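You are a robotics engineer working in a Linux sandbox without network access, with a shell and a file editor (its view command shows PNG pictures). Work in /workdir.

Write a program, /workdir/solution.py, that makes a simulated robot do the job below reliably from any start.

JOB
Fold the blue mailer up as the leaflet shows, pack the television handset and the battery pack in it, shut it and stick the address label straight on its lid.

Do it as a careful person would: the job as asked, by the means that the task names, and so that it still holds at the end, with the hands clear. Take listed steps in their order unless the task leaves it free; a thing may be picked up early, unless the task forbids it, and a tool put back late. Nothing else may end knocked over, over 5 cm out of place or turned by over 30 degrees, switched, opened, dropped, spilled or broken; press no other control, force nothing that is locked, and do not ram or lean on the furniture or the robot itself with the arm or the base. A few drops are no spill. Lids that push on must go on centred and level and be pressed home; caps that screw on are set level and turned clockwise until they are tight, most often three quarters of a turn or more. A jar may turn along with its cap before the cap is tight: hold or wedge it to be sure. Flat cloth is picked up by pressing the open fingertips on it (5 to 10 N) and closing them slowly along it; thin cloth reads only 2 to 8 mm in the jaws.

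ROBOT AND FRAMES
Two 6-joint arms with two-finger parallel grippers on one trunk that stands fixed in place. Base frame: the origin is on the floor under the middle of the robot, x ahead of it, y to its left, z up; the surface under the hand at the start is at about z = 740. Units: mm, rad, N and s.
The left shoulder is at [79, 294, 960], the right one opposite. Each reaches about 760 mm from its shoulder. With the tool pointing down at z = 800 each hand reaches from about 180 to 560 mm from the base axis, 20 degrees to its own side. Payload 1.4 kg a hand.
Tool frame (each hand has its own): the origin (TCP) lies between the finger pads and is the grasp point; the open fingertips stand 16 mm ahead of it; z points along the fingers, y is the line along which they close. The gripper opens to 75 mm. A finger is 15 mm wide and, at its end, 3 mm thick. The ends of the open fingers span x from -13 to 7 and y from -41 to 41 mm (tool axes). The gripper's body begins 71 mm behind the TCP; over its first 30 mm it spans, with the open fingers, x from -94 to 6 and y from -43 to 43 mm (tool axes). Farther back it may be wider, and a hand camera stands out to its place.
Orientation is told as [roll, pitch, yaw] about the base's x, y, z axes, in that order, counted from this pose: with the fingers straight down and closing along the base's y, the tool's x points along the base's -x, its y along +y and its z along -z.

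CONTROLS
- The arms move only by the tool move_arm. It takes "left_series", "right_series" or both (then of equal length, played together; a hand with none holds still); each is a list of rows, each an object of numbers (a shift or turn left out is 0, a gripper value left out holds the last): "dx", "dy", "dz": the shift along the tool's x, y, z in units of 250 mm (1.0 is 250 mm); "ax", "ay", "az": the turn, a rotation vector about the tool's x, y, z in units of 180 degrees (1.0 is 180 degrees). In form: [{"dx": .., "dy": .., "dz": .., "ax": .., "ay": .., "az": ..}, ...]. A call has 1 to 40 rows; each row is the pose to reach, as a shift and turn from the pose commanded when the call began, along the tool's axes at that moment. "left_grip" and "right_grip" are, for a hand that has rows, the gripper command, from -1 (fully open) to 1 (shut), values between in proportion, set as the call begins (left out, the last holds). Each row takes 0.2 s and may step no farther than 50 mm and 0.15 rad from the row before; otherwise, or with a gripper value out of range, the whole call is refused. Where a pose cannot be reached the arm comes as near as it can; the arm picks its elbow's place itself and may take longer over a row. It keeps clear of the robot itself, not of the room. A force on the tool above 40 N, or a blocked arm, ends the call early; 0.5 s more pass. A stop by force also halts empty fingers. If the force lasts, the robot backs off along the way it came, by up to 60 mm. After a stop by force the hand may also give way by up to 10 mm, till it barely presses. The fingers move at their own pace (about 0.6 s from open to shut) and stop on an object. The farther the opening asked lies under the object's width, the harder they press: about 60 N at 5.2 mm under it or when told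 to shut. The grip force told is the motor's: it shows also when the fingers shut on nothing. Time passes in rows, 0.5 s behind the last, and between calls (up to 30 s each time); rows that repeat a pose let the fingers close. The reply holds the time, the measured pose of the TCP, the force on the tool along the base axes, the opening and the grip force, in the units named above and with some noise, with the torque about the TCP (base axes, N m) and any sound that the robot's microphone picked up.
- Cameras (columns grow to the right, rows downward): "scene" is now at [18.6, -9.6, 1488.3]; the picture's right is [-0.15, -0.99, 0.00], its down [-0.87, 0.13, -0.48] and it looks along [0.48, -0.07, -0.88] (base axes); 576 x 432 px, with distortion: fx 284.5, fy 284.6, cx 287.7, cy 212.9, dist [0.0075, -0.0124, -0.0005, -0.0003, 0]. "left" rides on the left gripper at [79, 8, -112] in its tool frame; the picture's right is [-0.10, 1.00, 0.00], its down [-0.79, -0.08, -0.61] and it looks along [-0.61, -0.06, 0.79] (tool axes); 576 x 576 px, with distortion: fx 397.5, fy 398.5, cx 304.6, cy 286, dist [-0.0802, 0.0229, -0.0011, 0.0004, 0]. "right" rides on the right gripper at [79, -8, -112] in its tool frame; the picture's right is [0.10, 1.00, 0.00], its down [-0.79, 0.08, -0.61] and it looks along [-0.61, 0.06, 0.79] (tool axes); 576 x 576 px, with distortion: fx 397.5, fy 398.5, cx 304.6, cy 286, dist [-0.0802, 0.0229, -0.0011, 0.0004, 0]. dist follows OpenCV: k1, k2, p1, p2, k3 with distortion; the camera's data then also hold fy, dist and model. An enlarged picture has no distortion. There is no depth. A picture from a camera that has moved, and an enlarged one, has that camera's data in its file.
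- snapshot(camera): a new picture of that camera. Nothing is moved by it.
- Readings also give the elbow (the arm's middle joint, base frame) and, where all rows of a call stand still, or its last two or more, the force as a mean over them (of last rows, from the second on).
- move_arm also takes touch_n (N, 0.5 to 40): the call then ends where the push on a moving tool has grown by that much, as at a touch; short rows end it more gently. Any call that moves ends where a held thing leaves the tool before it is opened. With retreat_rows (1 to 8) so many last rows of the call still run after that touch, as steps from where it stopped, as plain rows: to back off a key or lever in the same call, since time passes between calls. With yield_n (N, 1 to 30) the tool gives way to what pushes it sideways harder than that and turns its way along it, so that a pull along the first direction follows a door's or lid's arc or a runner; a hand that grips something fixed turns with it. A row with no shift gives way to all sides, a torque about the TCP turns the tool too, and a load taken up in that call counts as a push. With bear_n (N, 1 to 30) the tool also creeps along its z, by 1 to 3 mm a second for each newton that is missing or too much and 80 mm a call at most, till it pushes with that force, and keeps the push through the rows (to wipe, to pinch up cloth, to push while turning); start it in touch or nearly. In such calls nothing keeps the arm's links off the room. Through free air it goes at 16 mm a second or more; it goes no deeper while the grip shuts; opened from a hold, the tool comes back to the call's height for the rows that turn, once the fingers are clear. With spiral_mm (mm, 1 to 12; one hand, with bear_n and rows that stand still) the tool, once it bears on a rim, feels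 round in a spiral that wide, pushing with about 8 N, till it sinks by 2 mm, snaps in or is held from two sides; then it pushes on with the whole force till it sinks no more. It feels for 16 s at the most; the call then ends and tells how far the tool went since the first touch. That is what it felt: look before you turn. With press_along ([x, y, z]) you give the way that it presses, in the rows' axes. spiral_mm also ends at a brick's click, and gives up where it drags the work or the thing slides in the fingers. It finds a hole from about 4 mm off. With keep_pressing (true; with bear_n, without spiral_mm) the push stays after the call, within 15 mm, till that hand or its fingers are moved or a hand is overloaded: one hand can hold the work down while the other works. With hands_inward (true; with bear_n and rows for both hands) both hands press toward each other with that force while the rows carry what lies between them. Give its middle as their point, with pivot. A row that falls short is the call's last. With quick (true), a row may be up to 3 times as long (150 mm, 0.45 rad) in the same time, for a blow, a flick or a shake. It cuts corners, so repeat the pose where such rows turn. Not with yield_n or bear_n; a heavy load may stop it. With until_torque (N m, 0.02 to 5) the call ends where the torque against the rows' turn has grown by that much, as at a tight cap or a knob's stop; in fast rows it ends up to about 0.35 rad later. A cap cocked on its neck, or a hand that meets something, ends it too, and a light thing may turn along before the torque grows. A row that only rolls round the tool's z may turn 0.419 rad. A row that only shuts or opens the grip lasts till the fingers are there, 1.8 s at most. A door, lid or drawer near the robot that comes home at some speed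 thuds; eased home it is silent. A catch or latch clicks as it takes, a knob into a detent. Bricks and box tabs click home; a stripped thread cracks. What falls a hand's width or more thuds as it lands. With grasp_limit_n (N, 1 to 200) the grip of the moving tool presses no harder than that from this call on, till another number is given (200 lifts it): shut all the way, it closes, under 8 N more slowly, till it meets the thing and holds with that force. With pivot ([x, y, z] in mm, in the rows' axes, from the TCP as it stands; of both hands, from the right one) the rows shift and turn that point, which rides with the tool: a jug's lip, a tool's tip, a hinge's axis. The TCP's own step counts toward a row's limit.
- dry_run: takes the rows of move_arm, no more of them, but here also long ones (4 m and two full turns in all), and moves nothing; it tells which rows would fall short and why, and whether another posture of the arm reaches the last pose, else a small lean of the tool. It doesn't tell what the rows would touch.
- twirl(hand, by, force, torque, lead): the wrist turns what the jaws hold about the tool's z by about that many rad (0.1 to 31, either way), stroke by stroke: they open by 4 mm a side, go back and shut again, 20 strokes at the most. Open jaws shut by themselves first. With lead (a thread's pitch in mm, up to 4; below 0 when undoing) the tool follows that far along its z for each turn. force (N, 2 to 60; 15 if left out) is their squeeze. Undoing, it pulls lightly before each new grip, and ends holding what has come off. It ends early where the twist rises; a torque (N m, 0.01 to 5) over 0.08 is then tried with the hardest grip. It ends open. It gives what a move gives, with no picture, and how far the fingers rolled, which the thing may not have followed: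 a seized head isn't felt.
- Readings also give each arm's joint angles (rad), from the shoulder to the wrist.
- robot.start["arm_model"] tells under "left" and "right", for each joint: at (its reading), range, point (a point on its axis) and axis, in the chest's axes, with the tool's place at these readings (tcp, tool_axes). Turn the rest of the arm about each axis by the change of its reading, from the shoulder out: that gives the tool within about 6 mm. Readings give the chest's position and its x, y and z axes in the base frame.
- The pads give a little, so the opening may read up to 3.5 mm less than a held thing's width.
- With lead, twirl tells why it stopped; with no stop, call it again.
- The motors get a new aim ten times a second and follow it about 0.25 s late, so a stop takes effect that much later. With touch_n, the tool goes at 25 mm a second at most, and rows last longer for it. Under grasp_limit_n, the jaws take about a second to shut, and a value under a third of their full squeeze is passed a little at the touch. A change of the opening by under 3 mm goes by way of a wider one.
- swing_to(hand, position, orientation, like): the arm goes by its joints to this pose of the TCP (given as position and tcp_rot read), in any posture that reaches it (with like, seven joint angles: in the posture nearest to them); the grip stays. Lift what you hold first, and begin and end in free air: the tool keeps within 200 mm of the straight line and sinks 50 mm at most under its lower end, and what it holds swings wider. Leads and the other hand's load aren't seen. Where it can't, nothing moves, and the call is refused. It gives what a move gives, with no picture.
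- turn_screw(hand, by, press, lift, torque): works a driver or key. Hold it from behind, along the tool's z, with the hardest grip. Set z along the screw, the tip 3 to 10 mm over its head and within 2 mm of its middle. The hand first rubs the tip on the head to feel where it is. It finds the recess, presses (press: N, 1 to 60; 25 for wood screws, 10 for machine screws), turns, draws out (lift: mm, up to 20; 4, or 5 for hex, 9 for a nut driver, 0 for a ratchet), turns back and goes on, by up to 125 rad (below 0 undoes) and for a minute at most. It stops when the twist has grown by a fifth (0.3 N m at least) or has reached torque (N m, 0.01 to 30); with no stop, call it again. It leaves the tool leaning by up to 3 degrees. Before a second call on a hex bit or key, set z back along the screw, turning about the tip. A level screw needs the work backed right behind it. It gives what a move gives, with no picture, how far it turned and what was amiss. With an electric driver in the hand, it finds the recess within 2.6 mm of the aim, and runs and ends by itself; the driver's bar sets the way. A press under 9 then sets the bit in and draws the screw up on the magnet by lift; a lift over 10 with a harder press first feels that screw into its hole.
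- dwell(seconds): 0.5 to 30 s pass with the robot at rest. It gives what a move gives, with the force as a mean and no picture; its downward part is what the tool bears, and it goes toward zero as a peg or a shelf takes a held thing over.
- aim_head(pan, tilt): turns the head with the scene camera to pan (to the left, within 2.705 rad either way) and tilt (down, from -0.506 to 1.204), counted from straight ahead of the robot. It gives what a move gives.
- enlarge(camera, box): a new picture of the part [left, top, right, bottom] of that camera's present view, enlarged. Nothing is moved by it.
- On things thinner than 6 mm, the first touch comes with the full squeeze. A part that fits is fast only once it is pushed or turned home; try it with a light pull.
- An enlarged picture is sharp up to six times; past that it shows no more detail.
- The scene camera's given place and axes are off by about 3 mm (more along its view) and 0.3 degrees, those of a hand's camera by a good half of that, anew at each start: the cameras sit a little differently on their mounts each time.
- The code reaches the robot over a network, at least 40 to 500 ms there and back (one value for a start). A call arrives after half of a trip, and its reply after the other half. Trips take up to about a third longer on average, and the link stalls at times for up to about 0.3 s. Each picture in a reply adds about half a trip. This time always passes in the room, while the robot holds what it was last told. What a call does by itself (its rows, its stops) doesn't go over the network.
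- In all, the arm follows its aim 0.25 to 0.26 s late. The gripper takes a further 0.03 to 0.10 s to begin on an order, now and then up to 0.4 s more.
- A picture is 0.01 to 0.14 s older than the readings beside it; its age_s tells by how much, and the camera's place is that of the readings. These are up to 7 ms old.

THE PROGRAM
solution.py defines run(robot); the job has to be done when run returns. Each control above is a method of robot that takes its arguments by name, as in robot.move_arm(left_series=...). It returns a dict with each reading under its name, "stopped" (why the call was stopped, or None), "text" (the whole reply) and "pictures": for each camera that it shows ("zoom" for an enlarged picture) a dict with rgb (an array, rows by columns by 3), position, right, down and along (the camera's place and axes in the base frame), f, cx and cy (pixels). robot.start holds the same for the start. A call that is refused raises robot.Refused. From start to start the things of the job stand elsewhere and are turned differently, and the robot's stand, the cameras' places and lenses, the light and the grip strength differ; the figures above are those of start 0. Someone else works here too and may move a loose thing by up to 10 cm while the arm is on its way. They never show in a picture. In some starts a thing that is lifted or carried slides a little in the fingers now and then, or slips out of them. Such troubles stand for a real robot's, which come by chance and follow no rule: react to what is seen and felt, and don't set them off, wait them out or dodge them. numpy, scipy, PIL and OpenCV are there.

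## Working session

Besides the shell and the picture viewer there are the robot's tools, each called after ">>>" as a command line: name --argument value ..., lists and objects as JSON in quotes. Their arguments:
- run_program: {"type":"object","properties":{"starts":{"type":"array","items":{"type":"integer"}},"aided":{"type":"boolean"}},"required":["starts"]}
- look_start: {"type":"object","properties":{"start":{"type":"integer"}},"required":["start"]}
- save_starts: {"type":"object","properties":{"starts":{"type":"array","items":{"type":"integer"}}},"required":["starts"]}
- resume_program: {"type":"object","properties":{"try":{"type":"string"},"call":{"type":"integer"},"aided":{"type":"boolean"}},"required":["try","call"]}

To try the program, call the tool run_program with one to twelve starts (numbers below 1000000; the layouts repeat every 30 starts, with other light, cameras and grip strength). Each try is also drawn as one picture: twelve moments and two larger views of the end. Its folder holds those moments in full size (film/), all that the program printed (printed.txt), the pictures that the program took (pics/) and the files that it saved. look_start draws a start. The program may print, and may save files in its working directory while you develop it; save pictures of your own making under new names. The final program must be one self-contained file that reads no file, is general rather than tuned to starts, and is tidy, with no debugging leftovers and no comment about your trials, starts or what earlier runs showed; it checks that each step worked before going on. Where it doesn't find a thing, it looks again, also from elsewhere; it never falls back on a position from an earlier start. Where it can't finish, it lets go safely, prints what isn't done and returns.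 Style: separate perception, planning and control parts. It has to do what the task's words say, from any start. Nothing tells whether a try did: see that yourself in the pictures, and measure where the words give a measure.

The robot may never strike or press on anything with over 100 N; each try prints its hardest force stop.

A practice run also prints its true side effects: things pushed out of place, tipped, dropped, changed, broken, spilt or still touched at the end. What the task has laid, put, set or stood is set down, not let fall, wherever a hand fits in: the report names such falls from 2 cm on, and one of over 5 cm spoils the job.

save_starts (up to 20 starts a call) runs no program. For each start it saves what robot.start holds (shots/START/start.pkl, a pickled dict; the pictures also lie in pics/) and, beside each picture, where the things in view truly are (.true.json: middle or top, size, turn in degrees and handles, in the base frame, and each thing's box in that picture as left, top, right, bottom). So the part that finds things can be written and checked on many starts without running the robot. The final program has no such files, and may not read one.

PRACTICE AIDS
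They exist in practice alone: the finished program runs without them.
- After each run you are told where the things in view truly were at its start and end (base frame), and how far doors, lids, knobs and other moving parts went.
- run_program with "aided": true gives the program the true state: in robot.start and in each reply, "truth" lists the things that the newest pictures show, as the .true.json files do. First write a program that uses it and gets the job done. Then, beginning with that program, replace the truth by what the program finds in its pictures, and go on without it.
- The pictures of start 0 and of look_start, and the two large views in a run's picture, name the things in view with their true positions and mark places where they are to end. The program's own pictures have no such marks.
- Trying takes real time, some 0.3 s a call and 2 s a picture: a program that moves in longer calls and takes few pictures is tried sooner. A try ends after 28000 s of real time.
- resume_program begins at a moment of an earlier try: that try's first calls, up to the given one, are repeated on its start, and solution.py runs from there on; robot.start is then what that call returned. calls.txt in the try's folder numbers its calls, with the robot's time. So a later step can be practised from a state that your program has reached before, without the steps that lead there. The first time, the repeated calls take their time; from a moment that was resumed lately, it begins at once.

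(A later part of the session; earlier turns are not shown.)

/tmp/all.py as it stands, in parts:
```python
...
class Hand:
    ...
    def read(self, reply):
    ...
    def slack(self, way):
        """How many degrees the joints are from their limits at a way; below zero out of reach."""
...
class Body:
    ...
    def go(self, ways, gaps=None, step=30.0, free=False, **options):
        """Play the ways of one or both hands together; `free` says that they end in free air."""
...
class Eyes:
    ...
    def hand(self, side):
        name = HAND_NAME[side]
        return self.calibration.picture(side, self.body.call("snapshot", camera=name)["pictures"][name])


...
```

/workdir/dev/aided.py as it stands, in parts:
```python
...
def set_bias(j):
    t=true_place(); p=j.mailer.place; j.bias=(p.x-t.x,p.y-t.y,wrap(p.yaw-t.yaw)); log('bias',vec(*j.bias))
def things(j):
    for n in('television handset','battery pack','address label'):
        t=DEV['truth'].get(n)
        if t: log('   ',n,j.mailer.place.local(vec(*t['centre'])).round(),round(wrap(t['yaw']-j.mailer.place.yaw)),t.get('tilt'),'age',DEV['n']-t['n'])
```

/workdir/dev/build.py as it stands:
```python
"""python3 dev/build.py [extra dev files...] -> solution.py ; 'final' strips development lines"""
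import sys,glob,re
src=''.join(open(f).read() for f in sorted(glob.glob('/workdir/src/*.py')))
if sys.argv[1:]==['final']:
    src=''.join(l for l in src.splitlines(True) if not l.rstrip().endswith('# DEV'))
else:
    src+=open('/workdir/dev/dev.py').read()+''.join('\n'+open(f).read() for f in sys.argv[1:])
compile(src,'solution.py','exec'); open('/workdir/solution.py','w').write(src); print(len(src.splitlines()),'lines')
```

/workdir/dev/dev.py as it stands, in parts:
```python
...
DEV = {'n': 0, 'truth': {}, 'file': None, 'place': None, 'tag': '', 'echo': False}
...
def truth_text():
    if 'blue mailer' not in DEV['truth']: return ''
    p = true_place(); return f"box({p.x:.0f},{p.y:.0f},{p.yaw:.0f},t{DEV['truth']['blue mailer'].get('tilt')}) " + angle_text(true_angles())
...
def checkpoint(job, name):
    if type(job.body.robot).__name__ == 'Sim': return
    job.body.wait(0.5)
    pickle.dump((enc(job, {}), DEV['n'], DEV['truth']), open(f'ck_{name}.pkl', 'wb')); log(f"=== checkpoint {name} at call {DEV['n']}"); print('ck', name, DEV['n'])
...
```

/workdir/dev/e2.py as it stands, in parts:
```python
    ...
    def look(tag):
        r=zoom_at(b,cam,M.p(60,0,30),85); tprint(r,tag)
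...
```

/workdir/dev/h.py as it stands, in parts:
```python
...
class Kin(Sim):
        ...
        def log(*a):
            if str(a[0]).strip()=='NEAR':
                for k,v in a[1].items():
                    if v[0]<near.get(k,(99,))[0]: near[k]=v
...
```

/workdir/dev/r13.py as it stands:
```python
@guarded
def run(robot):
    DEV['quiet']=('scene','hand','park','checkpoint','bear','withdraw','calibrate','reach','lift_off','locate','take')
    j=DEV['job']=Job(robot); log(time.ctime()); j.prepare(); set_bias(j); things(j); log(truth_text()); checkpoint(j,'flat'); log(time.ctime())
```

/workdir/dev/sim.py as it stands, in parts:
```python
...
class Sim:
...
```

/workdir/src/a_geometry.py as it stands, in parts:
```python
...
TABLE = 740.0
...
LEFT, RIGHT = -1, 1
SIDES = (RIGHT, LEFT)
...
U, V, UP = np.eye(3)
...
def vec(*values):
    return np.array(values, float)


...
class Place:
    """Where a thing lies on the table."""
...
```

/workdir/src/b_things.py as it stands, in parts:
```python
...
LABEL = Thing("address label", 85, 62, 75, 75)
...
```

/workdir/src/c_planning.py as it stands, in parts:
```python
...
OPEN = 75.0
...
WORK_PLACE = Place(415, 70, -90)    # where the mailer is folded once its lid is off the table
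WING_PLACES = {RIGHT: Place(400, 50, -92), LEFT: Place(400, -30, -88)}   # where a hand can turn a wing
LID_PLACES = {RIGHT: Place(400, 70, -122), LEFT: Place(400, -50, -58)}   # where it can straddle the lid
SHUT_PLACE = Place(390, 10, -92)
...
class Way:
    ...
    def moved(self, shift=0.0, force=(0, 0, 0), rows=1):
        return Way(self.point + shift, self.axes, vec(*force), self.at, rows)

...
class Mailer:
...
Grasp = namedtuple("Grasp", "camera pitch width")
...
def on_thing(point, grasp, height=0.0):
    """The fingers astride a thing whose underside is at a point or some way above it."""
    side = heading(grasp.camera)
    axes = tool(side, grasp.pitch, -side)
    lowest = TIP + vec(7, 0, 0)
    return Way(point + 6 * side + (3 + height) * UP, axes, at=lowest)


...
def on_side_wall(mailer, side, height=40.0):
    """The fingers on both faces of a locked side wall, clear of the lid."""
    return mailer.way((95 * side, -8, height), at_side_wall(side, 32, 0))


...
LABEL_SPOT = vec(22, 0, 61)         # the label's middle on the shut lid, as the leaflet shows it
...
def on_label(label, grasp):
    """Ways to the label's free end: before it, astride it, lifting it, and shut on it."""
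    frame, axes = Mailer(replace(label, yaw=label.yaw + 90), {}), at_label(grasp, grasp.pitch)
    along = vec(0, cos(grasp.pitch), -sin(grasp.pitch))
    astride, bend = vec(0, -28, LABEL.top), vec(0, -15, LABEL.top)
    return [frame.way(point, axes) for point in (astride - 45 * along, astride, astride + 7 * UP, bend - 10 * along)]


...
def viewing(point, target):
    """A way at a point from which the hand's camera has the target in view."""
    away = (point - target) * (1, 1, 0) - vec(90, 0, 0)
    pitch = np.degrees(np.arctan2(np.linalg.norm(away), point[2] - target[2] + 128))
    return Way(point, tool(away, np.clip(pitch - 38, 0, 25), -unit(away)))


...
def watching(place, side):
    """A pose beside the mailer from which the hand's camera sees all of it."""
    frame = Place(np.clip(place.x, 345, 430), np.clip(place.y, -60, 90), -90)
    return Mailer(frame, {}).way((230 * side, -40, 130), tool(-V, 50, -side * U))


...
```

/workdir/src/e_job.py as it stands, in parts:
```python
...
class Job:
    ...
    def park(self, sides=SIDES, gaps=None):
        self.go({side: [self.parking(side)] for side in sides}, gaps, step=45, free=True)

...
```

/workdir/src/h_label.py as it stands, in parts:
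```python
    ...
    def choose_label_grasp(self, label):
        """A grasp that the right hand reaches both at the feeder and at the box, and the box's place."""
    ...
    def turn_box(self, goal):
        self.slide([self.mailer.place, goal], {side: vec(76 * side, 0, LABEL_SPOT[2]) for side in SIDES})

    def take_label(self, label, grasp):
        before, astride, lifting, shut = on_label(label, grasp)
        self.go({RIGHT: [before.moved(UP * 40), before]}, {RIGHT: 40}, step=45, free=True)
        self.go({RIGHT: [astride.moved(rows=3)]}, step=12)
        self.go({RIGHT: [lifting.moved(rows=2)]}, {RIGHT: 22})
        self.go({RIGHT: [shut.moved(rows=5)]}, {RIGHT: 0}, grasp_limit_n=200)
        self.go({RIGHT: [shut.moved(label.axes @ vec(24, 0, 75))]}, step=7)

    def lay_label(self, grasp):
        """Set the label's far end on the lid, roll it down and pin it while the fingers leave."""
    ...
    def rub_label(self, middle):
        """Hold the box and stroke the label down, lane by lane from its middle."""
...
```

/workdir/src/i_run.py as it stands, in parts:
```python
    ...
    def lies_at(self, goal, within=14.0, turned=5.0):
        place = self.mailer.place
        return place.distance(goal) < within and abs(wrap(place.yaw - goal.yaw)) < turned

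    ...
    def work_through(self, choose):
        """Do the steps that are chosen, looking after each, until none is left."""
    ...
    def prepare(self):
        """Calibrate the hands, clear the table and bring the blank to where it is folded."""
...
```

>>> run_program --starts '[4,13,18]' --aided true

```text
start 4: the program ran to its end; ended at 22 s after 15 calls; force stops 0; side effects: none; picture: runs/081_start4/film.png
truly, at the start (base frame, mm): blue mailer middle [416.0, -128.0, 742.0], turned 134.0 degrees; television handset middle [252.0, 123.0, 749.0], turned -55.0 degrees; blue mailer inside top [413.0, -131.0, 743.0], turned 134.0 degrees; battery pack middle [431.0, 110.0, 748.0], turned 4.0 degrees; address label middle [372.0, -452.0, 815.0], turned -86.0 degrees; blue mailer right inner wall middle [279.0, 13.0, 742.0], turned to 0.0 degrees (shut 90.0, open 0.0); blue mailer right wall top middle [302.0, -11.0, 742.0], turned to 0.0 degrees (shut 90.0, open 0.0); blue mailer lid middle [295.0, -245.0, 742.0], turned to 0.0 degrees (shut 90.0, open 0.0); blue mailer left lid wing middle [371.0, -324.0, 742.0], turned to -0.0 degrees (shut 90.0, open 0.0); blue mailer right outer wall middle [326.0, -36.0, 742.0], turned to -0.0 degrees (shut 90.0, open 0.0); blue mailer tuck flap middle [238.0, -300.0, 742.0], turned to 0.0 degrees (shut 90.0, open 0.0); blue mailer back wall middle [355.0, -187.0, 742.0], turned to -0.0 degrees (shut 90.0, open 0.0); blue mailer right front ear middle [393.0, 15.0, 742.0], turned to -0.0 degrees (shut 90.0, open 0.0); blue mailer right back ear middle [273.0, -101.0, 742.0], turned to -0.0 degrees (shut 90.0, open 0.0); blue mailer left back ear middle [439.0, -272.0, 742.0], turned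 to -0.0 degrees (shut 90.0, open 0.0); blue mailer right lid wing middle [219.0, -167.0, 742.0], turned to -0.0 degrees (shut 90.0, open 0.0)
truly, at the end (base frame, mm): blue mailer middle [416.0, -128.0, 742.0], turned 134.0 degrees; television handset middle [252.0, 123.0, 749.0], turned -55.0 degrees; blue mailer inside top [413.0, -131.0, 743.0], turned 134.0 degrees; battery pack middle [431.0, 110.0, 748.0], turned 4.0 degrees; address label middle [372.0, -452.0, 815.0], turned -86.0 degrees; blue mailer tuck flap middle [238.0, -300.0, 742.0], turned to 0.0 degrees (shut 90.0, open 0.0); blue mailer lid middle [295.0, -245.0, 742.0], turned to 0.0 degrees (shut 90.0, open 0.0); blue mailer left lid wing middle [371.0, -324.0, 742.0], turned to -0.0 degrees (shut 90.0, open 0.0); label feeder middle [413.0, -449.0, 777.0], turned -86.0 degrees; blue mailer right lid wing middle [219.0, -167.0, 742.0], turned to -0.0 degrees (shut 90.0, open 0.0); blue mailer back wall middle [355.0, -187.0, 742.0], turned to -0.0 degrees (shut 90.0, open 0.0); blue mailer left back ear middle [439.0, -272.0, 742.0], turned to -0.0 degrees (shut 90.0, open 0.0); blue mailer right back ear middle [273.0, -101.0, 742.0], turned to -0.0 degrees (shut 90.0, open 0.0); blue mailer left outer wall middle [505.0, -221.0, 742.0], turned to 0.0 degrees (shut 90.0, open 0.0); blue mailer left wall top middle [529.0, -245.0, 742.0], turned to 0.0 degrees (shut 90.0, open 0.0); blue mailer right outer wall middle [326.0, -36.0, 742.0], turned to -0.0 degrees (shut 90.0, open 0.0)
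truly, parts that move: blue mailer right inner wall turns from 90 (shut) to 0 (open) degrees: 0 at the start, 0 to 0 on the way, 0 at the end; blue mailer right wall top turns from 90 (shut) to 0 (open) degrees: 0 at the start, 0 to 0 on the way, 0 at the end; blue mailer lid turns from 90 (shut) to 0 (open) degrees: 0 at the start, 0 to 0 on the way, 0 at the end; blue mailer left lid wing turns from 90 (shut) to 0 (open) degrees: -0 at the start, -0 to -0 on the way, -0 at the end; blue mailer right outer wall turns from 90 (shut) to 0 (open) degrees: -0 at the start, -0 to -0 on the way, -0 at the end; blue mailer tuck flap turns from 90 (shut) to 0 (open) degrees: 0 at the start, 0 to 0 on the way, 0 at the end; blue mailer back wall turns from 90 (shut) to 0 (open) degrees: -0 at the start, -0 to -0 on the way, -0 at the end; blue mailer right front ear turns from 90 (shut) to 0 (open) degrees: -0 at the start, -0 to -0 on the way, -0 at the end
EXC AttributeError("'Job' object has no attribute 'locate'")

start 13: the program ran to its end; ended at 15 s after 15 calls; force stops 0; side effects: none; picture: runs/081_start13/film.png
truly, at the start (base frame, mm): blue mailer middle [435.0, 5.0, 741.0], turned -38.0 degrees; television handset middle [407.0, 414.0, 749.0], turned 82.0 degrees; blue mailer inside top [437.0, 8.0, 743.0], turned -38.0 degrees; battery pack middle [373.0, 268.0, 748.0], turned 160.0 degrees; address label middle [413.0, -287.0, 815.0], turned -89.0 degrees; blue mailer front wall middle [383.0, -62.0, 741.0], turned to 0.0 degrees (shut 90.0, open 0.0); blue mailer left back ear middle [393.0, 143.0, 741.0], turned to 0.0 degrees (shut 90.0, open 0.0); blue mailer left inner wall middle [281.0, 126.0, 741.0], turned to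 0.0 degrees (shut 90.0, open 0.0); blue mailer left front ear middle [290.0, 13.0, 741.0], turned to -0.0 degrees (shut 90.0, open 0.0); blue mailer left wall top middle [307.0, 105.0, 741.0], turned to -0.0 degrees (shut 90.0, open 0.0); blue mailer left lid wing middle [453.0, 204.0, 741.0], turned to 0.0 degrees (shut 90.0, open 0.0); blue mailer left outer wall middle [334.0, 84.0, 741.0], turned to -0.0 degrees (shut 90.0, open 0.0); blue mailer right front ear middle [477.0, -134.0, 741.0], turned to -0.0 degrees (shut 90.0, open 0.0); label feeder middle [453.0, -286.0, 777.0], turned -89.0 degrees; blue mailer right outer wall middle [536.0, -75.0, 741.0], turned to -0.0 degrees (shut 90.0, open 0.0); blue mailer back wall middle [487.0, 71.0, 741.0], turned to -0.0 degrees (shut 90.0, open 0.0)
truly, at the end (base frame, mm): blue mailer middle [435.0, 5.0, 741.0], turned -38.0 degrees; television handset middle [407.0, 414.0, 749.0], turned 82.0 degrees; blue mailer inside top [437.0, 8.0, 743.0], turned -38.0 degrees; battery pack middle [373.0, 268.0, 748.0], turned 160.0 degrees; address label middle [413.0, -287.0, 815.0], turned -89.0 degrees; label feeder middle [453.0, -286.0, 777.0], turned -89.0 degrees; blue mailer left inner wall middle [281.0, 126.0, 741.0], turned to 0.0 degrees (shut 90.0, open 0.0); blue mailer left wall top middle [307.0, 105.0, 741.0], turned to -0.0 degrees (shut 90.0, open 0.0); blue mailer left back ear middle [393.0, 143.0, 741.0], turned to 0.0 degrees (shut 90.0, open 0.0); blue mailer left lid wing middle [453.0, 204.0, 741.0], turned to 0.0 degrees (shut 90.0, open 0.0); blue mailer left outer wall middle [334.0, 84.0, 741.0], turned to -0.0 degrees (shut 90.0, open 0.0); blue mailer right front ear middle [477.0,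 -134.0, 741.0], turned to -0.0 degrees (shut 90.0, open 0.0); blue mailer front wall middle [383.0, -62.0, 741.0], turned to 0.0 degrees (shut 90.0, open 0.0); blue mailer left front ear middle [290.0, 13.0, 741.0], turned to -0.0 degrees (shut 90.0, open 0.0); blue mailer lid middle [539.0, 136.0, 741.0], turned to -0.0 degrees (shut 90.0, open 0.0); blue mailer back wall middle [487.0, 71.0, 741.0], turned to -0.0 degrees (shut 90.0, open 0.0)
truly, parts that move: blue mailer front wall turns from 90 (shut) to 0 (open) degrees: 0 at the start, 0 to 0 on the way, 0 at the end; blue mailer left back ear turns from 90 (shut) to 0 (open) degrees: 0 at the start, 0 to 0 on the way, 0 at the end; blue mailer left inner wall turns from 90 (shut) to 0 (open) degrees: 0 at the start, 0 to 0 on the way, 0 at the end; blue mailer left front ear turns from 90 (shut) to 0 (open) degrees: -0 at the start, -0 to -0 on the way, -0 at the end; blue mailer left wall top turns from 90 (shut) to 0 (open) degrees: -0 at the start, -0 to -0 on the way, -0 at the end; blue mailer left lid wing turns from 90 (shut) to 0 (open) degrees: 0 at the start, 0 to 0 on the way, 0 at the end; blue mailer left outer wall turns from 90 (shut) to 0 (open) degrees: -0 at the start, -0 to -0 on the way, -0 at the end; blue mailer right front ear turns from 90 (shut) to 0 (open) degrees: -0 at the start, -0 to -0 on the way, -0 at the end
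EXC AttributeError("'Job' object has no attribute 'locate'")

start 18: the program ran to its end; ended at 15 s after 15 calls; force stops 0; side effects: none; picture: runs/081_start18/film.png
truly, at the start (base frame, mm): blue mailer middle [432.0, -78.0, 741.0], turned 38.0 degrees; television handset middle [426.0, 359.0, 749.0], turned -77.0 degrees; blue mailer inside top [429.0, -75.0, 743.0], turned 38.0 degrees; battery pack middle [645.0, 282.0, 748.0], turned 160.0 degrees; address label middle [480.0, -360.0, 815.0], turned -54.0 degrees; blue mailer tuck flap middle [281.0, 117.0, 741.0], turned to -0.0 degrees (shut 90.0, open 0.0); blue mailer left outer wall middle [330.0, -157.0, 741.0], turned to -0.0 degrees (shut 90.0, open 0.0); blue mailer left wall top middle [303.0, -178.0, 741.0], turned to 0.0 degrees (shut 90.0, open 0.0); blue mailer left front ear middle [389.0, -216.0, 741.0], turned to -0.0 degrees (shut 90.0, open 0.0); blue mailer lid middle [329.0, 55.0, 741.0], turned to -0.0 degrees (shut 90.0, open 0.0); blue mailer left inner wall middle [277.0, -198.0, 741.0], turned to 0.0 degrees (shut 90.0, open 0.0); blue mailer right lid wing middle [415.0, 122.0, 741.0], turned to 0.0 degrees (shut 90.0, open 0.0); blue mailer left back ear middle [287.0, -85.0, 741.0], turned to 0.0 degrees (shut 90.0, open 0.0); blue mailer front wall middle [483.0, -144.0, 741.0], turned to 0.0 degrees (shut 90.0, open 0.0); blue mailer back wall middle [380.0, -11.0, 741.0], turned to -0.0 degrees (shut 90.0, open 0.0); blue mailer left lid wing middle [243.0, -12.0, 741.0], turned to 0.0 degrees (shut 90.0, open 0.0)
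truly, at the end (base frame, mm): blue mailer middle [432.0, -78.0, 741.0], turned 38.0 degrees; television handset middle [426.0, 359.0, 749.0], turned -77.0 degrees; blue mailer inside top [429.0, -75.0, 743.0], turned 38.0 degrees; battery pack middle [645.0, 282.0, 748.0], turned 160.0 degrees; address label middle [480.0, -360.0, 815.0], turned -54.0 degrees; blue mailer left inner wall middle [277.0, -198.0, 741.0], turned to 0.0 degrees (shut 90.0, open 0.0); blue mailer left wall top middle [303.0, -178.0, 741.0], turned to 0.0 degrees (shut 90.0, open 0.0); blue mailer left front ear middle [389.0, -216.0, 741.0], turned to -0.0 degrees (shut 90.0, open 0.0); blue mailer left outer wall middle [330.0, -157.0, 741.0], turned to -0.0 degrees (shut 90.0, open 0.0); blue mailer tuck flap middle [281.0, 117.0, 741.0], turned to -0.0 degrees (shut 90.0, open 0.0); label feeder middle [513.0, -336.0, 777.0], turned -54.0 degrees; blue mailer left back ear middle [287.0, -85.0, 741.0], turned to 0.0 degrees (shut 90.0, open 0.0); blue mailer right lid wing middle [415.0, 122.0, 741.0], turned to 0.0 degrees (shut 90.0, open 0.0); blue mailer lid middle [329.0, 55.0, 741.0], turned to -0.0 degrees (shut 90.0, open 0.0); blue mailer front wall middle [483.0, -144.0, 741.0], turned to 0.0 degrees (shut 90.0, open 0.0); blue mailer left lid wing middle [243.0, -12.0, 741.0], turned to 0.0 degrees (shut 90.0, open 0.0)
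truly, parts that move: blue mailer tuck flap turns from 90 (shut) to 0 (open) degrees: -0 at the start, -0 to -0 on the way, -0 at the end; blue mailer left outer wall turns from 90 (shut) to 0 (open) degrees: -0 at the start, -0 to -0 on the way, -0 at the end; blue mailer left wall top turns from 90 (shut) to 0 (open) degrees: 0 at the start, 0 to 0 on the way, 0 at the end; blue mailer left front ear turns from 90 (shut) to 0 (open) degrees: -0 at the start, -0 to -0 on the way, -0 at the end; blue mailer lid turns from 90 (shut) to 0 (open) degrees: -0 at the start, -0 to -0 on the way, -0 at the end; blue mailer left inner wall turns from 90 (shut) to 0 (open) degrees: 0 at the start, 0 to 0 on the way, 0 at the end; blue mailer right lid wing turns from 90 (shut) to 0 (open) degrees: 0 at the start, 0 to 0 on the way, 0 at the end; blue mailer left back ear turns from 90 (shut) to 0 (open) degrees: 0 at the start, 0 to 0 on the way, 0 at the end
EXC AttributeError("'Job' object has no attribute 'locate'")
```

```bash
cd /workdir; cat dev/sub.py; ls . src; for r in runs/081*; do head -1 $r/log.txt; tail -1 $r/log.txt; stat -c '%y' $r/log.txt $r/film.png; done
```

```text
def sub(f,a,b,n=1):
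    f={'G':'a_geometry','B':'b_perception','P':'c_planning','C':'d_control','J':'e_job','W':'f_walls'}.get(f,f); f=f if '/' in f else f'/workdir/src/{f}.py'
    s=open(f).read(); assert a in s,(f,a); open(f,'w').write(s.replace(a,b) if n==0 else s.replace(a,b,n))
def between_(f,a,b,new):
    f={'G':'a_geometry','B':'b_perception','P':'c_planning','C':'d_control','J':'e_job','W':'f_walls'}.get(f,f); f=f if '/' in f else f'/workdir/src/{f}.py'
    s=open(f).read(); i=s.index(a); k=s.index(b,i+1) if b else len(s); open(f,'w').write(s[:i]+new+s[k:])

G,B,P,C,J,W="GBPCJW"
.:
J
dev
pics
runs
shots
solution.py
src
start0

src:
a_geometry.py
b_perception.py
b_things.py
c_planning.py
d_control.py
e_job.py
f_walls.py
g_pack.py
h_label.py
i_run.py
Tue Dec 22 12:25:30 2026
real time 26
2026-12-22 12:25:56.618139690 +0000
1970-01-01 00:00:00.000000000 +0000
Tue Dec 22 12:25:31 2026
real time 25
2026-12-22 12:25:55.886139659 +0000
1970-01-01 00:00:00.000000000 +0000
Tue Dec 22 12:25:30 2026
real time 32
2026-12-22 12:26:02.654139945 +0000
1970-01-01 00:00:00.000000000 +0000
```

```bash
cd /workdir; cat J >> src/e_job.py; rm J; python3 dev/build.py dev/aided.py dev/r13.py; cat > dev/r14.py <<'E'
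QUIET=('scene','hand','park','checkpoint','bear','withdraw','calibrate','reach','lift_off','locate','take','slide','grip_tray','release_tray','let_go','lay_aside','twist_ear','fold_wing','fold_flap','grip_wing','release_wing','wait','crease')
def after(j,step):
    if 'pack' in step.name: things(j)
    if 'slide' not in step.name: checkpoint(j,str(DEV['n']+1))
def label(j):
    l=j.locate(LABEL); grasp,place=j.choose_label_grasp(l); log('label',grasp,place)
    if not j.lies_at(place,25,6): j.turn_box(place); j.look()
    j.go({RIGHT:[on_label(l,grasp)[0].moved(UP*50)]},{RIGHT:OPEN},step=45,free=True); l=j.locate_closely(LABEL,l)
    j.take_label(l,grasp); j.eyes.hand(RIGHT); j.lay_label(grasp); j.look(); things(j); j.rub_label(LABEL_SPOT); j.look(); things(j)
def rest(j):
    for c in(j.next_fold,j.next_packing,j.next_shutting): j.work_through(c)
    label(j); j.park()
@guarded
def run(robot):
    DEV['quiet']=QUIET; DEV['after']=after
    j=DEV['job']=Job(robot); log(time.ctime()); j.prepare(); set_bias(j); things(j); log(truth_text()); checkpoint(j,'flat'); log(time.ctime())
    rest(j)
E
cat > /tmp/t20.py <<'E'
exec(open('/workdir/dev/h.py').read())
sim=Sim(Place(400,0,-90),[]); j=Job(sim)
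for x in(300,345,430): print([[round(j.hands[s].slack(watching(Place(x,y,0),s))) for s in SIDES] for y in(-60,10,90)])
for p in(SHUT_PLACE,WORK_PLACE,*LID_PLACES.values(),*WING_PLACES.values()): print(p,[round(j.hands[s].slack(on_side_wall(Mailer(p,{}),s,80))) for s in SIDES])
for side in SIDES: print([round(j.hands[side].slack(viewing(vec(x, -y * side, TABLE + 190), vec(x + 130, -(y + 40) * side, TABLE)))) for x, y in ((330, 150), (300, 400), (430, 260), (230, 280))])
print([round(j.hands[LEFT].slack(on_thing(vec(x,y,TABLE),Grasp(180,p,0),h))) for y in (378, 440) for x in (335, 385, 435, 475) for p,h in((0,0),(28,42))])
E
python3 /tmp/t20.py;  python3 dev/build.py dev/aided.py dev/r14.py
```

```text
2207 lines
[[20, 38], [34, 30], [38, 14]]
[[20, 38], [34, 30], [38, 14]]
[[15, 38], [29, 25], [38, 9]]
Place(x=390, y=10, yaw=-92) [54, 51]
Place(x=415, y=70, yaw=-90) [66, 47]
Place(x=400, y=70, yaw=-122) [32, 55]
Place(x=400, y=-50, yaw=-58) [57, 34]
Place(x=400, y=50, yaw=-92) [64, 47]
Place(x=400, y=-30, yaw=-88) [50, 60]
[18, 20, 11, 19]
[18, 20, 11, 19]
[56, 14, 52, 39, 45, 51, 37, 61, 56, 14, 50, 45, 42, 56, 34, 67]
2220 lines
```

>>> run_program --starts '[4,13,18,7]' --aided true

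```text
start 4: the program ran to its end; ended at 105 s after 56 calls; force stops 1, the hardest at 40 N; side effects: none; picture: runs/082_start4/film.png
truly, at the start (base frame, mm): blue mailer middle [416.0, -128.0, 742.0], turned 134.0 degrees; television handset middle [252.0, 123.0, 749.0], turned -55.0 degrees; blue mailer inside top [413.0, -131.0, 743.0], turned 134.0 degrees; battery pack middle [431.0, 110.0, 748.0], turned 4.0 degrees; address label middle [372.0, -452.0, 815.0], turned -86.0 degrees; blue mailer right inner wall middle [279.0, 13.0, 742.0], turned to 0.0 degrees (shut 90.0, open 0.0); blue mailer right wall top middle [302.0, -11.0, 742.0], turned to 0.0 degrees (shut 90.0, open 0.0); blue mailer lid middle [295.0, -245.0, 742.0], turned to 0.0 degrees (shut 90.0, open 0.0); blue mailer left lid wing middle [371.0, -324.0, 742.0], turned to -0.0 degrees (shut 90.0, open 0.0); blue mailer right outer wall middle [326.0, -36.0, 742.0], turned to -0.0 degrees (shut 90.0, open 0.0); blue mailer tuck flap middle [238.0, -300.0, 742.0], turned to 0.0 degrees (shut 90.0, open 0.0); blue mailer back wall middle [355.0, -187.0, 742.0], turned to -0.0 degrees (shut 90.0, open 0.0); blue mailer right front ear middle [393.0, 15.0, 742.0], turned to -0.0 degrees (shut 90.0, open 0.0); blue mailer right back ear middle [273.0, -101.0, 742.0], turned to -0.0 degrees (shut 90.0, open 0.0); blue mailer left back ear middle [439.0, -272.0, 742.0], turned to -0.0 degrees (shut 90.0, open 0.0); blue mailer right lid wing middle [219.0, -167.0, 742.0], turned to -0.0 degrees (shut 90.0, open 0.0)
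truly, at the end (base frame, mm): blue mailer middle [422.0, 24.0, 742.0], turned 176.0 degrees; television handset middle [344.0, 380.0, 749.0], turned 0.0 degrees; blue mailer inside top [422.0, 20.0, 743.0], turned 176.0 degrees; battery pack middle [482.0, 382.0, 748.0], turned -2.0 degrees; blue mailer front wall middle [428.0, 108.0, 742.0], turned to 0.0 degrees (shut 90.0, open 0.0); blue mailer lid middle [411.0, -143.0, 741.0], turned to 0.0 degrees (shut 90.0, open 0.0); blue mailer back wall middle [417.0, -60.0, 742.0], turned to -0.0 degrees (shut 90.0, open 0.0); blue mailer right lid wing middle [302.0, -136.0, 742.0], turned to 0.6 degrees (shut 90.0, open 0.0); blue mailer right back ear middle [298.0, -51.0, 742.0], turned to 0.8 degrees (shut 90.0, open 0.0); blue mailer right front ear middle [310.0, 115.0, 742.0], turned to 0.4 degrees (shut 90.0, open 0.0); blue mailer tuck flap middle [405.0, -222.0, 742.0], turned to 0.5 degrees (shut 90.0, open 0.0); blue mailer right outer wall middle [294.0, 33.0, 742.0], turned to 0.1 degrees (shut 90.0, open 0.0); blue mailer left front ear middle [546.0, 99.0, 742.0], turned to 0.4 degrees (shut 90.0, open 0.0); blue mailer left lid wing middle [520.0, -151.0, 742.0], turned to 0.5 degrees (shut 90.0, open 0.0); blue mailer right wall top middle [260.0, 35.0, 742.0], turned to 0.0 degrees (shut 90.0, open 0.0); blue mailer left back ear middle [535.0, -67.0, 742.0], turned to 0.6 degrees (shut 90.0, open 0.0)
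truly, parts that move: blue mailer right inner wall turns from 90 (shut) to 0 (open) degrees: 0 at the start, 0 to 0 on the way, 0 at the end; blue mailer right wall top turns from 90 (shut) to 0 (open) degrees: 0 at the start, 0 to 0 on the way, 0 at the end; blue mailer lid turns from 90 (shut) to 0 (open) degrees: 0 at the start, 0 to 0.2 on the way, 0 at the end; blue mailer left lid wing turns from 90 (shut) to 0 (open) degrees: -0 at the start, -0 to 0.5 on the way, 0.5 at the end; blue mailer right outer wall turns from 90 (shut) to 0 (open) degrees: -0 at the start, -0 to 0.1 on the way, 0.1 at the end; blue mailer tuck flap turns from 90 (shut) to 0 (open) degrees: 0 at the start, 0 to 0.6 on the way, 0.5 at the end; blue mailer back wall turns from 90 (shut) to 0 (open) degrees: -0 at the start, -0.1 to -0 on the way, -0 at the end; blue mailer right front ear turns from 90 (shut) to 0 (open) degrees: -0 at the start, -0 to 0.4 on the way, 0.4 at the end
EXC Setback('stopped in row 8 (right hand): the force on the tool passed its limit at 40 N (the readings are from after the stop); the commanded pose is n

start 13: the program ran to its end; ended at 467 s after 230 calls; force stops 1, the hardest at 40 N; side effects: none; picture: runs/082_start13/film.png
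truly, at the start (base frame, mm): blue mailer middle [435.0, 5.0, 741.0], turned -38.0 degrees; television handset middle [407.0, 414.0, 749.0], turned 82.0 degrees; blue mailer inside top [437.0, 8.0, 743.0], turned -38.0 degrees; battery pack middle [373.0, 268.0, 748.0], turned 160.0 degrees; address label middle [413.0, -287.0, 815.0], turned -89.0 degrees; blue mailer front wall middle [383.0, -62.0, 741.0], turned to 0.0 degrees (shut 90.0, open 0.0); blue mailer left back ear middle [393.0, 143.0, 741.0], turned to 0.0 degrees (shut 90.0, open 0.0); blue mailer left inner wall middle [281.0, 126.0, 741.0], turned to 0.0 degrees (shut 90.0, open 0.0); blue mailer left front ear middle [290.0, 13.0, 741.0], turned to -0.0 degrees (shut 90.0, open 0.0); blue mailer left wall top middle [307.0, 105.0, 741.0], turned to -0.0 degrees (shut 90.0, open 0.0); blue mailer left lid wing middle [453.0, 204.0, 741.0], turned to 0.0 degrees (shut 90.0, open 0.0); blue mailer left outer wall middle [334.0, 84.0, 741.0], turned to -0.0 degrees (shut 90.0, open 0.0); blue mailer right front ear middle [477.0, -134.0, 741.0], turned to -0.0 degrees (shut 90.0, open 0.0); label feeder middle [453.0, -286.0, 777.0], turned -89.0 degrees; blue mailer right outer wall middle [536.0, -75.0, 741.0], turned to -0.0 degrees (shut 90.0, open 0.0); blue mailer back wall middle [487.0, 71.0, 741.0], turned to -0.0 degrees (shut 90.0, open 0.0)
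truly, at the end (base frame, mm): blue mailer middle [431.0, 68.0, 741.0], turned -90.0 degrees; television handset middle [407.0, 414.0, 749.0], turned 82.0 degrees; blue mailer inside top [435.0, 68.0, 743.0], turned -90.0 degrees; battery pack middle [481.0, 375.0, 748.0], turned -179.0 degrees; address label middle [413.0, -287.0, 815.0], turned -89.0 degrees; blue mailer right inner wall middle [433.0, -129.0, 742.0], turned to -0.0 degrees (shut 90.0, open 0.0); blue mailer left inner wall middle [430.0, 264.0, 742.0], turned to 0.0 degrees (shut 90.0, open 0.0); blue mailer right wall top middle [432.0, -95.0, 742.0], turned to 0.6 degrees (shut 90.0, open 0.0); blue mailer left wall top middle [430.0, 230.0, 742.0], turned to 1.0 degrees (shut 90.0, open 0.0); label feeder middle [453.0, -286.0, 777.0], turned -89.0 degrees; blue mailer right outer wall middle [432.0, -61.0, 742.0], turned to 0.0 degrees (shut 90.0, open 0.0); blue mailer left outer wall middle [430.0, 197.0, 742.0], turned to 0.0 degrees (shut 90.0, open 0.0); blue mailer right front ear middle [349.0, -52.0, 742.0], turned to 0.2 degrees (shut 90.0, open 0.0); blue mailer left back ear middle [493.0, 187.0, 769.0], turned to -1.3 degrees (shut 90.0, open 0.0); blue mailer right back ear middle [494.0, -51.0, 769.0], turned to -1.3 degrees (shut 90.0, open 0.0); blue mailer left front ear middle [347.0, 186.0, 742.0], turned to 0.3 degrees (shut 90.0, open 0.0)
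truly, parts that move: blue mailer front wall turns from 90 (shut) to 0 (open) degrees: 0 at the start, -0.1 to 0.2 on the way, 0.2 at the end; blue mailer left back ear turns from 90 (shut) to 0 (open) degrees: 0 at the start, -1.3 to 0.2 on the way, -1.3 at the end; blue mailer left inner wall turns from 90 (shut) to 0 (open) degrees: 0 at the start, 0 to 0 on the way, 0 at the end; blue mailer left front ear turns from 90 (shut) to 0 (open) degrees: -0 at the start, -0 to 0.3 on the way, 0.3 at the end; blue mailer left wall top turns from 90 (shut) to 0 (open) degrees: -0 at the start, -0 to 1.4 on the way, 1 at the end; blue mailer left lid wing turns from 90 (shut) to 0 (open) degrees: 0 at the start, 0 to 0.3 on the way, 0.2 at the end; blue mailer left outer wall turns from 90 (shut) to 0 (open) degrees: -0 at the start, -0.1 to 0.1 on the way, 0 at the end; blue mailer right front ear turns from 90 (shut) to 0 (open) degrees: -0 at the start, -0 to 0.3 on the way, 0.2 at the end
ck flat 94
ck 106 106
ck 122 122
Trying to slide the blank: stopped in row 8 (left hand): the force on the tool passed its limit at 40 N (the readings are from after the stop); the commanded pose is now the measured one.
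ck 162 162
ck 179 179
ck 196 196
ck 213 213
ck 230 230
EXC Setback('could not fold the back wall')

start 18: the program ran to its end; ended at 574 s after 294 calls; force stops 3, the hardest at 40 N; side effects: none; picture: runs/082_start18/film.png
truly, at the start (base frame, mm): blue mailer middle [432.0, -78.0, 741.0], turned 38.0 degrees; television handset middle [426.0, 359.0, 749.0], turned -77.0 degrees; blue mailer inside top [429.0, -75.0, 743.0], turned 38.0 degrees; battery pack middle [645.0, 282.0, 748.0], turned 160.0 degrees; address label middle [480.0, -360.0, 815.0], turned -54.0 degrees; blue mailer tuck flap middle [281.0, 117.0, 741.0], turned to -0.0 degrees (shut 90.0, open 0.0); blue mailer left outer wall middle [330.0, -157.0, 741.0], turned to -0.0 degrees (shut 90.0, open 0.0); blue mailer left wall top middle [303.0, -178.0, 741.0], turned to 0.0 degrees (shut 90.0, open 0.0); blue mailer left front ear middle [389.0, -216.0, 741.0], turned to -0.0 degrees (shut 90.0, open 0.0); blue mailer lid middle [329.0, 55.0, 741.0], turned to -0.0 degrees (shut 90.0, open 0.0); blue mailer left inner wall middle [277.0, -198.0, 741.0], turned to 0.0 degrees (shut 90.0, open 0.0); blue mailer right lid wing middle [415.0, 122.0, 741.0], turned to 0.0 degrees (shut 90.0, open 0.0); blue mailer left back ear middle [287.0, -85.0, 741.0], turned to 0.0 degrees (shut 90.0, open 0.0); blue mailer front wall middle [483.0, -144.0, 741.0], turned to 0.0 degrees (shut 90.0, open 0.0); blue mailer back wall middle [380.0, -11.0, 741.0], turned to -0.0 degrees (shut 90.0, open 0.0); blue mailer left lid wing middle [243.0, -12.0, 741.0], turned to 0.0 degrees (shut 90.0, open 0.0)
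truly, at the end (base frame, mm): blue mailer middle [417.0, 69.0, 741.0], turned -88.0 degrees; television handset middle [327.0, 372.0, 749.0], turned 0.0 degrees; blue mailer inside top [421.0, 69.0, 743.0], turned -88.0 degrees; battery pack middle [468.0, 372.0, 748.0], turned 180.0 degrees; address label middle [480.0, -360.0, 815.0], turned -54.0 degrees; blue mailer left inner wall middle [410.0, 265.0, 742.0], turned to 0.1 degrees (shut 90.0, open 0.0); blue mailer right inner wall middle [425.0, -127.0, 742.0], turned to 0.0 degrees (shut 90.0, open 0.0); blue mailer left wall top middle [411.0, 232.0, 742.0], turned to 1.1 degrees (shut 90.0, open 0.0); blue mailer right wall top middle [424.0, -94.0, 742.0], turned to 0.8 degrees (shut 90.0, open 0.0); blue mailer left outer wall middle [412.0, 198.0, 742.0], turned to 0.0 degrees (shut 90.0, open 0.0); blue mailer right outer wall middle [422.0, -60.0, 742.0], turned to 0.1 degrees (shut 90.0, open 0.0); blue mailer right front ear middle [339.0, -53.0, 742.0], turned to 0.6 degrees (shut 90.0, open 0.0); blue mailer left back ear middle [481.0, 190.0, 767.0], turned to 0.5 degrees (shut 90.0, open 0.0); blue mailer left front ear middle [330.0, 184.0, 742.0], turned to 0.4 degrees (shut 90.0, open 0.0); blue mailer right back ear middle [490.0, -47.0, 767.0], turned to 0.4 degrees (shut 90.0, open 0.0); blue mailer left lid wing middle [532.0, 183.0, 834.0], turned to 0.4 degrees (shut 90.0, open 0.0)
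truly, parts that move: blue mailer tuck flap turns from 90 (shut) to 0 (open) degrees: -0 at the start, -0 to 0.5 on the way, 0.4 at the end; blue mailer left outer wall turns from 90 (shut) to 0 (open) degrees: -0 at the start, -0.1 to 0.1 on the way, 0 at the end; blue mailer left wall top turns from 90 (shut) to 0 (open) degrees: 0 at the start, 0 to 1.3 on the way, 1.1 at the end; blue mailer left front ear turns from 90 (shut) to 0 (open) degrees: -0 at the start, -0 to 0.5 on the way, 0.4 at the end; blue mailer lid turns from 90 (shut) to 0 (open) degrees: -0 at the start, -26.7 to 7.5 on the way, -11.7 at the end; blue mailer left inner wall turns from 90 (shut) to 0 (open) degrees: 0 at the start, 0 to 0.2 on the way, 0.1 at the end; blue mailer right lid wing turns from 90 (shut) to 0 (open) degrees: 0 at the start, 0 to 52.8 on the way, 24.2 at the end; blue mailer left back ear turns from 90 (shut) to 0 (open) degrees: 0 at the start, 0 to 0.7 on the way, 0.5 at the end
ck flat 135
ck 147 147
ck 163 163
Trying to slide the blank: stopped in row 8 (left hand): the force on the tool passed its limit at 40 N (the readings are from after the stop); the commanded pose is now the measured one.
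Trying to slide the blank: stopped in row 4 (left hand): the force on the tool passed its limit at 40 N (the readings are from after the stop); the commanded pose is now the measured one.
Trying to slide the blank: stopped in row 3 (left hand): the force on the tool passed its limit at 40 N (the readings are from after the stop); the commanded pose is now the measured one.
ck 226 226
ck 243 243
ck 260 260
ck 277 277
ck 294 294
EXC Setback('could not fold the back wall')

start 7: the program ran to its end; ended at 422 s after 221 calls; force stops 2, the hardest at 40 N; side effects: none; picture: runs/082_start7/film.png
truly, at the start (base frame, mm): blue mailer middle [387.0, -64.0, 741.0], turned -100.0 degrees; television handset middle [358.0, 300.0, 749.0], turned 136.0 degrees; blue mailer inside top [391.0, -65.0, 743.0], turned -100.0 degrees; battery pack middle [279.0, 124.0, 748.0], turned 176.0 degrees; address label middle [358.0, -464.0, 815.0], turned -115.0 degrees; blue mailer right front ear middle [285.0, -167.0, 741.0], turned to -0.0 degrees (shut 90.0, open 0.0); blue mailer right outer wall middle [365.0, -191.0, 741.0], turned to -0.0 degrees (shut 90.0, open 0.0); blue mailer front wall middle [304.0, -50.0, 741.0], turned to 0.0 degrees (shut 90.0, open 0.0); blue mailer right wall top middle [359.0, -225.0, 741.0], turned to 0.0 degrees (shut 90.0, open 0.0); blue mailer right inner wall middle [353.0, -257.0, 741.0], turned to 0.0 degrees (shut 90.0, open 0.0); blue mailer right back ear middle [448.0, -196.0, 741.0], turned to 0.0 degrees (shut 90.0, open 0.0); blue mailer left front ear middle [326.0, 67.0, 741.0], turned to -0.0 degrees (shut 90.0, open 0.0); blue mailer back wall middle [470.0, -79.0, 741.0], turned to -0.0 degrees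 (shut 90.0, open 0.0); blue mailer left outer wall middle [409.0, 63.0, 741.0], turned to -0.0 degrees (shut 90.0, open 0.0); blue mailer left wall top middle [415.0, 96.0, 741.0], turned to 0.0 degrees (shut 90.0, open 0.0); blue mailer left inner wall middle [421.0, 129.0, 741.0], turned to 0.0 degrees (shut 90.0, open 0.0)
truly, at the end (base frame, mm): blue mailer middle [409.0, 76.0, 741.0], turned -86.0 degrees; television handset middle [334.0, 373.0, 749.0], turned -178.0 degrees; blue mailer inside top [413.0, 76.0, 743.0], turned -86.0 degrees; battery pack middle [464.0, 383.0, 748.0], turned -179.0 degrees; address label middle [358.0, -464.0, 815.0], turned -115.0 degrees; blue mailer right inner wall middle [422.0, -120.0, 742.0], turned to -0.0 degrees (shut 90.0, open 0.0); blue mailer left inner wall middle [397.0, 271.0, 742.0], turned to 0.0 degrees (shut 90.0, open 0.0); blue mailer right wall top middle [420.0, -87.0, 742.0], turned to 0.9 degrees (shut 90.0, open 0.0); blue mailer left wall top middle [399.0, 238.0, 742.0], turned to 1.0 degrees (shut 90.0, open 0.0); blue mailer right outer wall middle [418.0, -53.0, 742.0], turned to 0.0 degrees (shut 90.0, open 0.0); blue mailer right front ear middle [334.0, -48.0, 742.0], turned to 0.2 degrees (shut 90.0, open 0.0); blue mailer left outer wall middle [401.0, 204.0, 742.0], turned to 0.0 degrees (shut 90.0, open 0.0); blue mailer right back ear middle [479.0, -39.0, 770.0], turned to -1.2 degrees (shut 90.0, open 0.0); blue mailer left back ear middle [463.0, 198.0, 770.0], turned to -1.2 degrees (shut 90.0, open 0.0); blue mailer left front ear middle [319.0, 189.0, 742.0], turned to 0.1 degrees (shut 90.0, open 0.0); blue mailer right lid wing middle [518.0, -25.0, 843.0], turned to 21.9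 degrees (shut 90.0, open 0.0)
truly, parts that move: blue mailer right front ear turns from 90 (shut) to 0 (open) degrees: -0 at the start, -0 to 0.2 on the way, 0.2 at the end; blue mailer right outer wall turns from 90 (shut) to 0 (open) degrees: -0 at the start, -0.1 to -0 on the way, 0 at the end; blue mailer front wall turns from 90 (shut) to 0 (open) degrees: 0 at the start, 0 to 0.2 on the way, 0.1 at the end; blue mailer right wall top turns from 90 (shut) to 0 (open) degrees: 0 at the start, 0 to 1.3 on the way, 0.9 at the end; blue mailer right inner wall turns from 90 (shut) to 0 (open) degrees: 0 at the start, 0 to 0 on the way, -0 at the end; blue mailer right back ear turns from 90 (shut) to 0 (open) degrees: 0 at the start, -3.3 to 0.1 on the way, -1.2 at the end; blue mailer left front ear turns from 90 (shut) to 0 (open) degrees: -0 at the start, -0 to 0.1 on the way, 0.1 at the end; blue mailer back wall turns from 90 (shut) to 0 (open) degrees: -0 at the start, -0 to 136.3 on the way, 75.3 at the end
ck flat 74
ck 86 86
ck 102 102
Trying to slide the blank: stopped in row 7 (left hand): the force on the tool passed its limit at 40 N (the readings are from after the stop); the commanded pose is now the measured one.
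Trying to slide the blank: stopped in row 5 (left hand): the force on the tool passed its limit at 40 N (the readings are from after the stop); the commanded pose is now the measured one.
ck 153 153
ck 170 170
ck 187 187
ck 204 204
ck 221 221
EXC Setback('could not fold the back wall')
```

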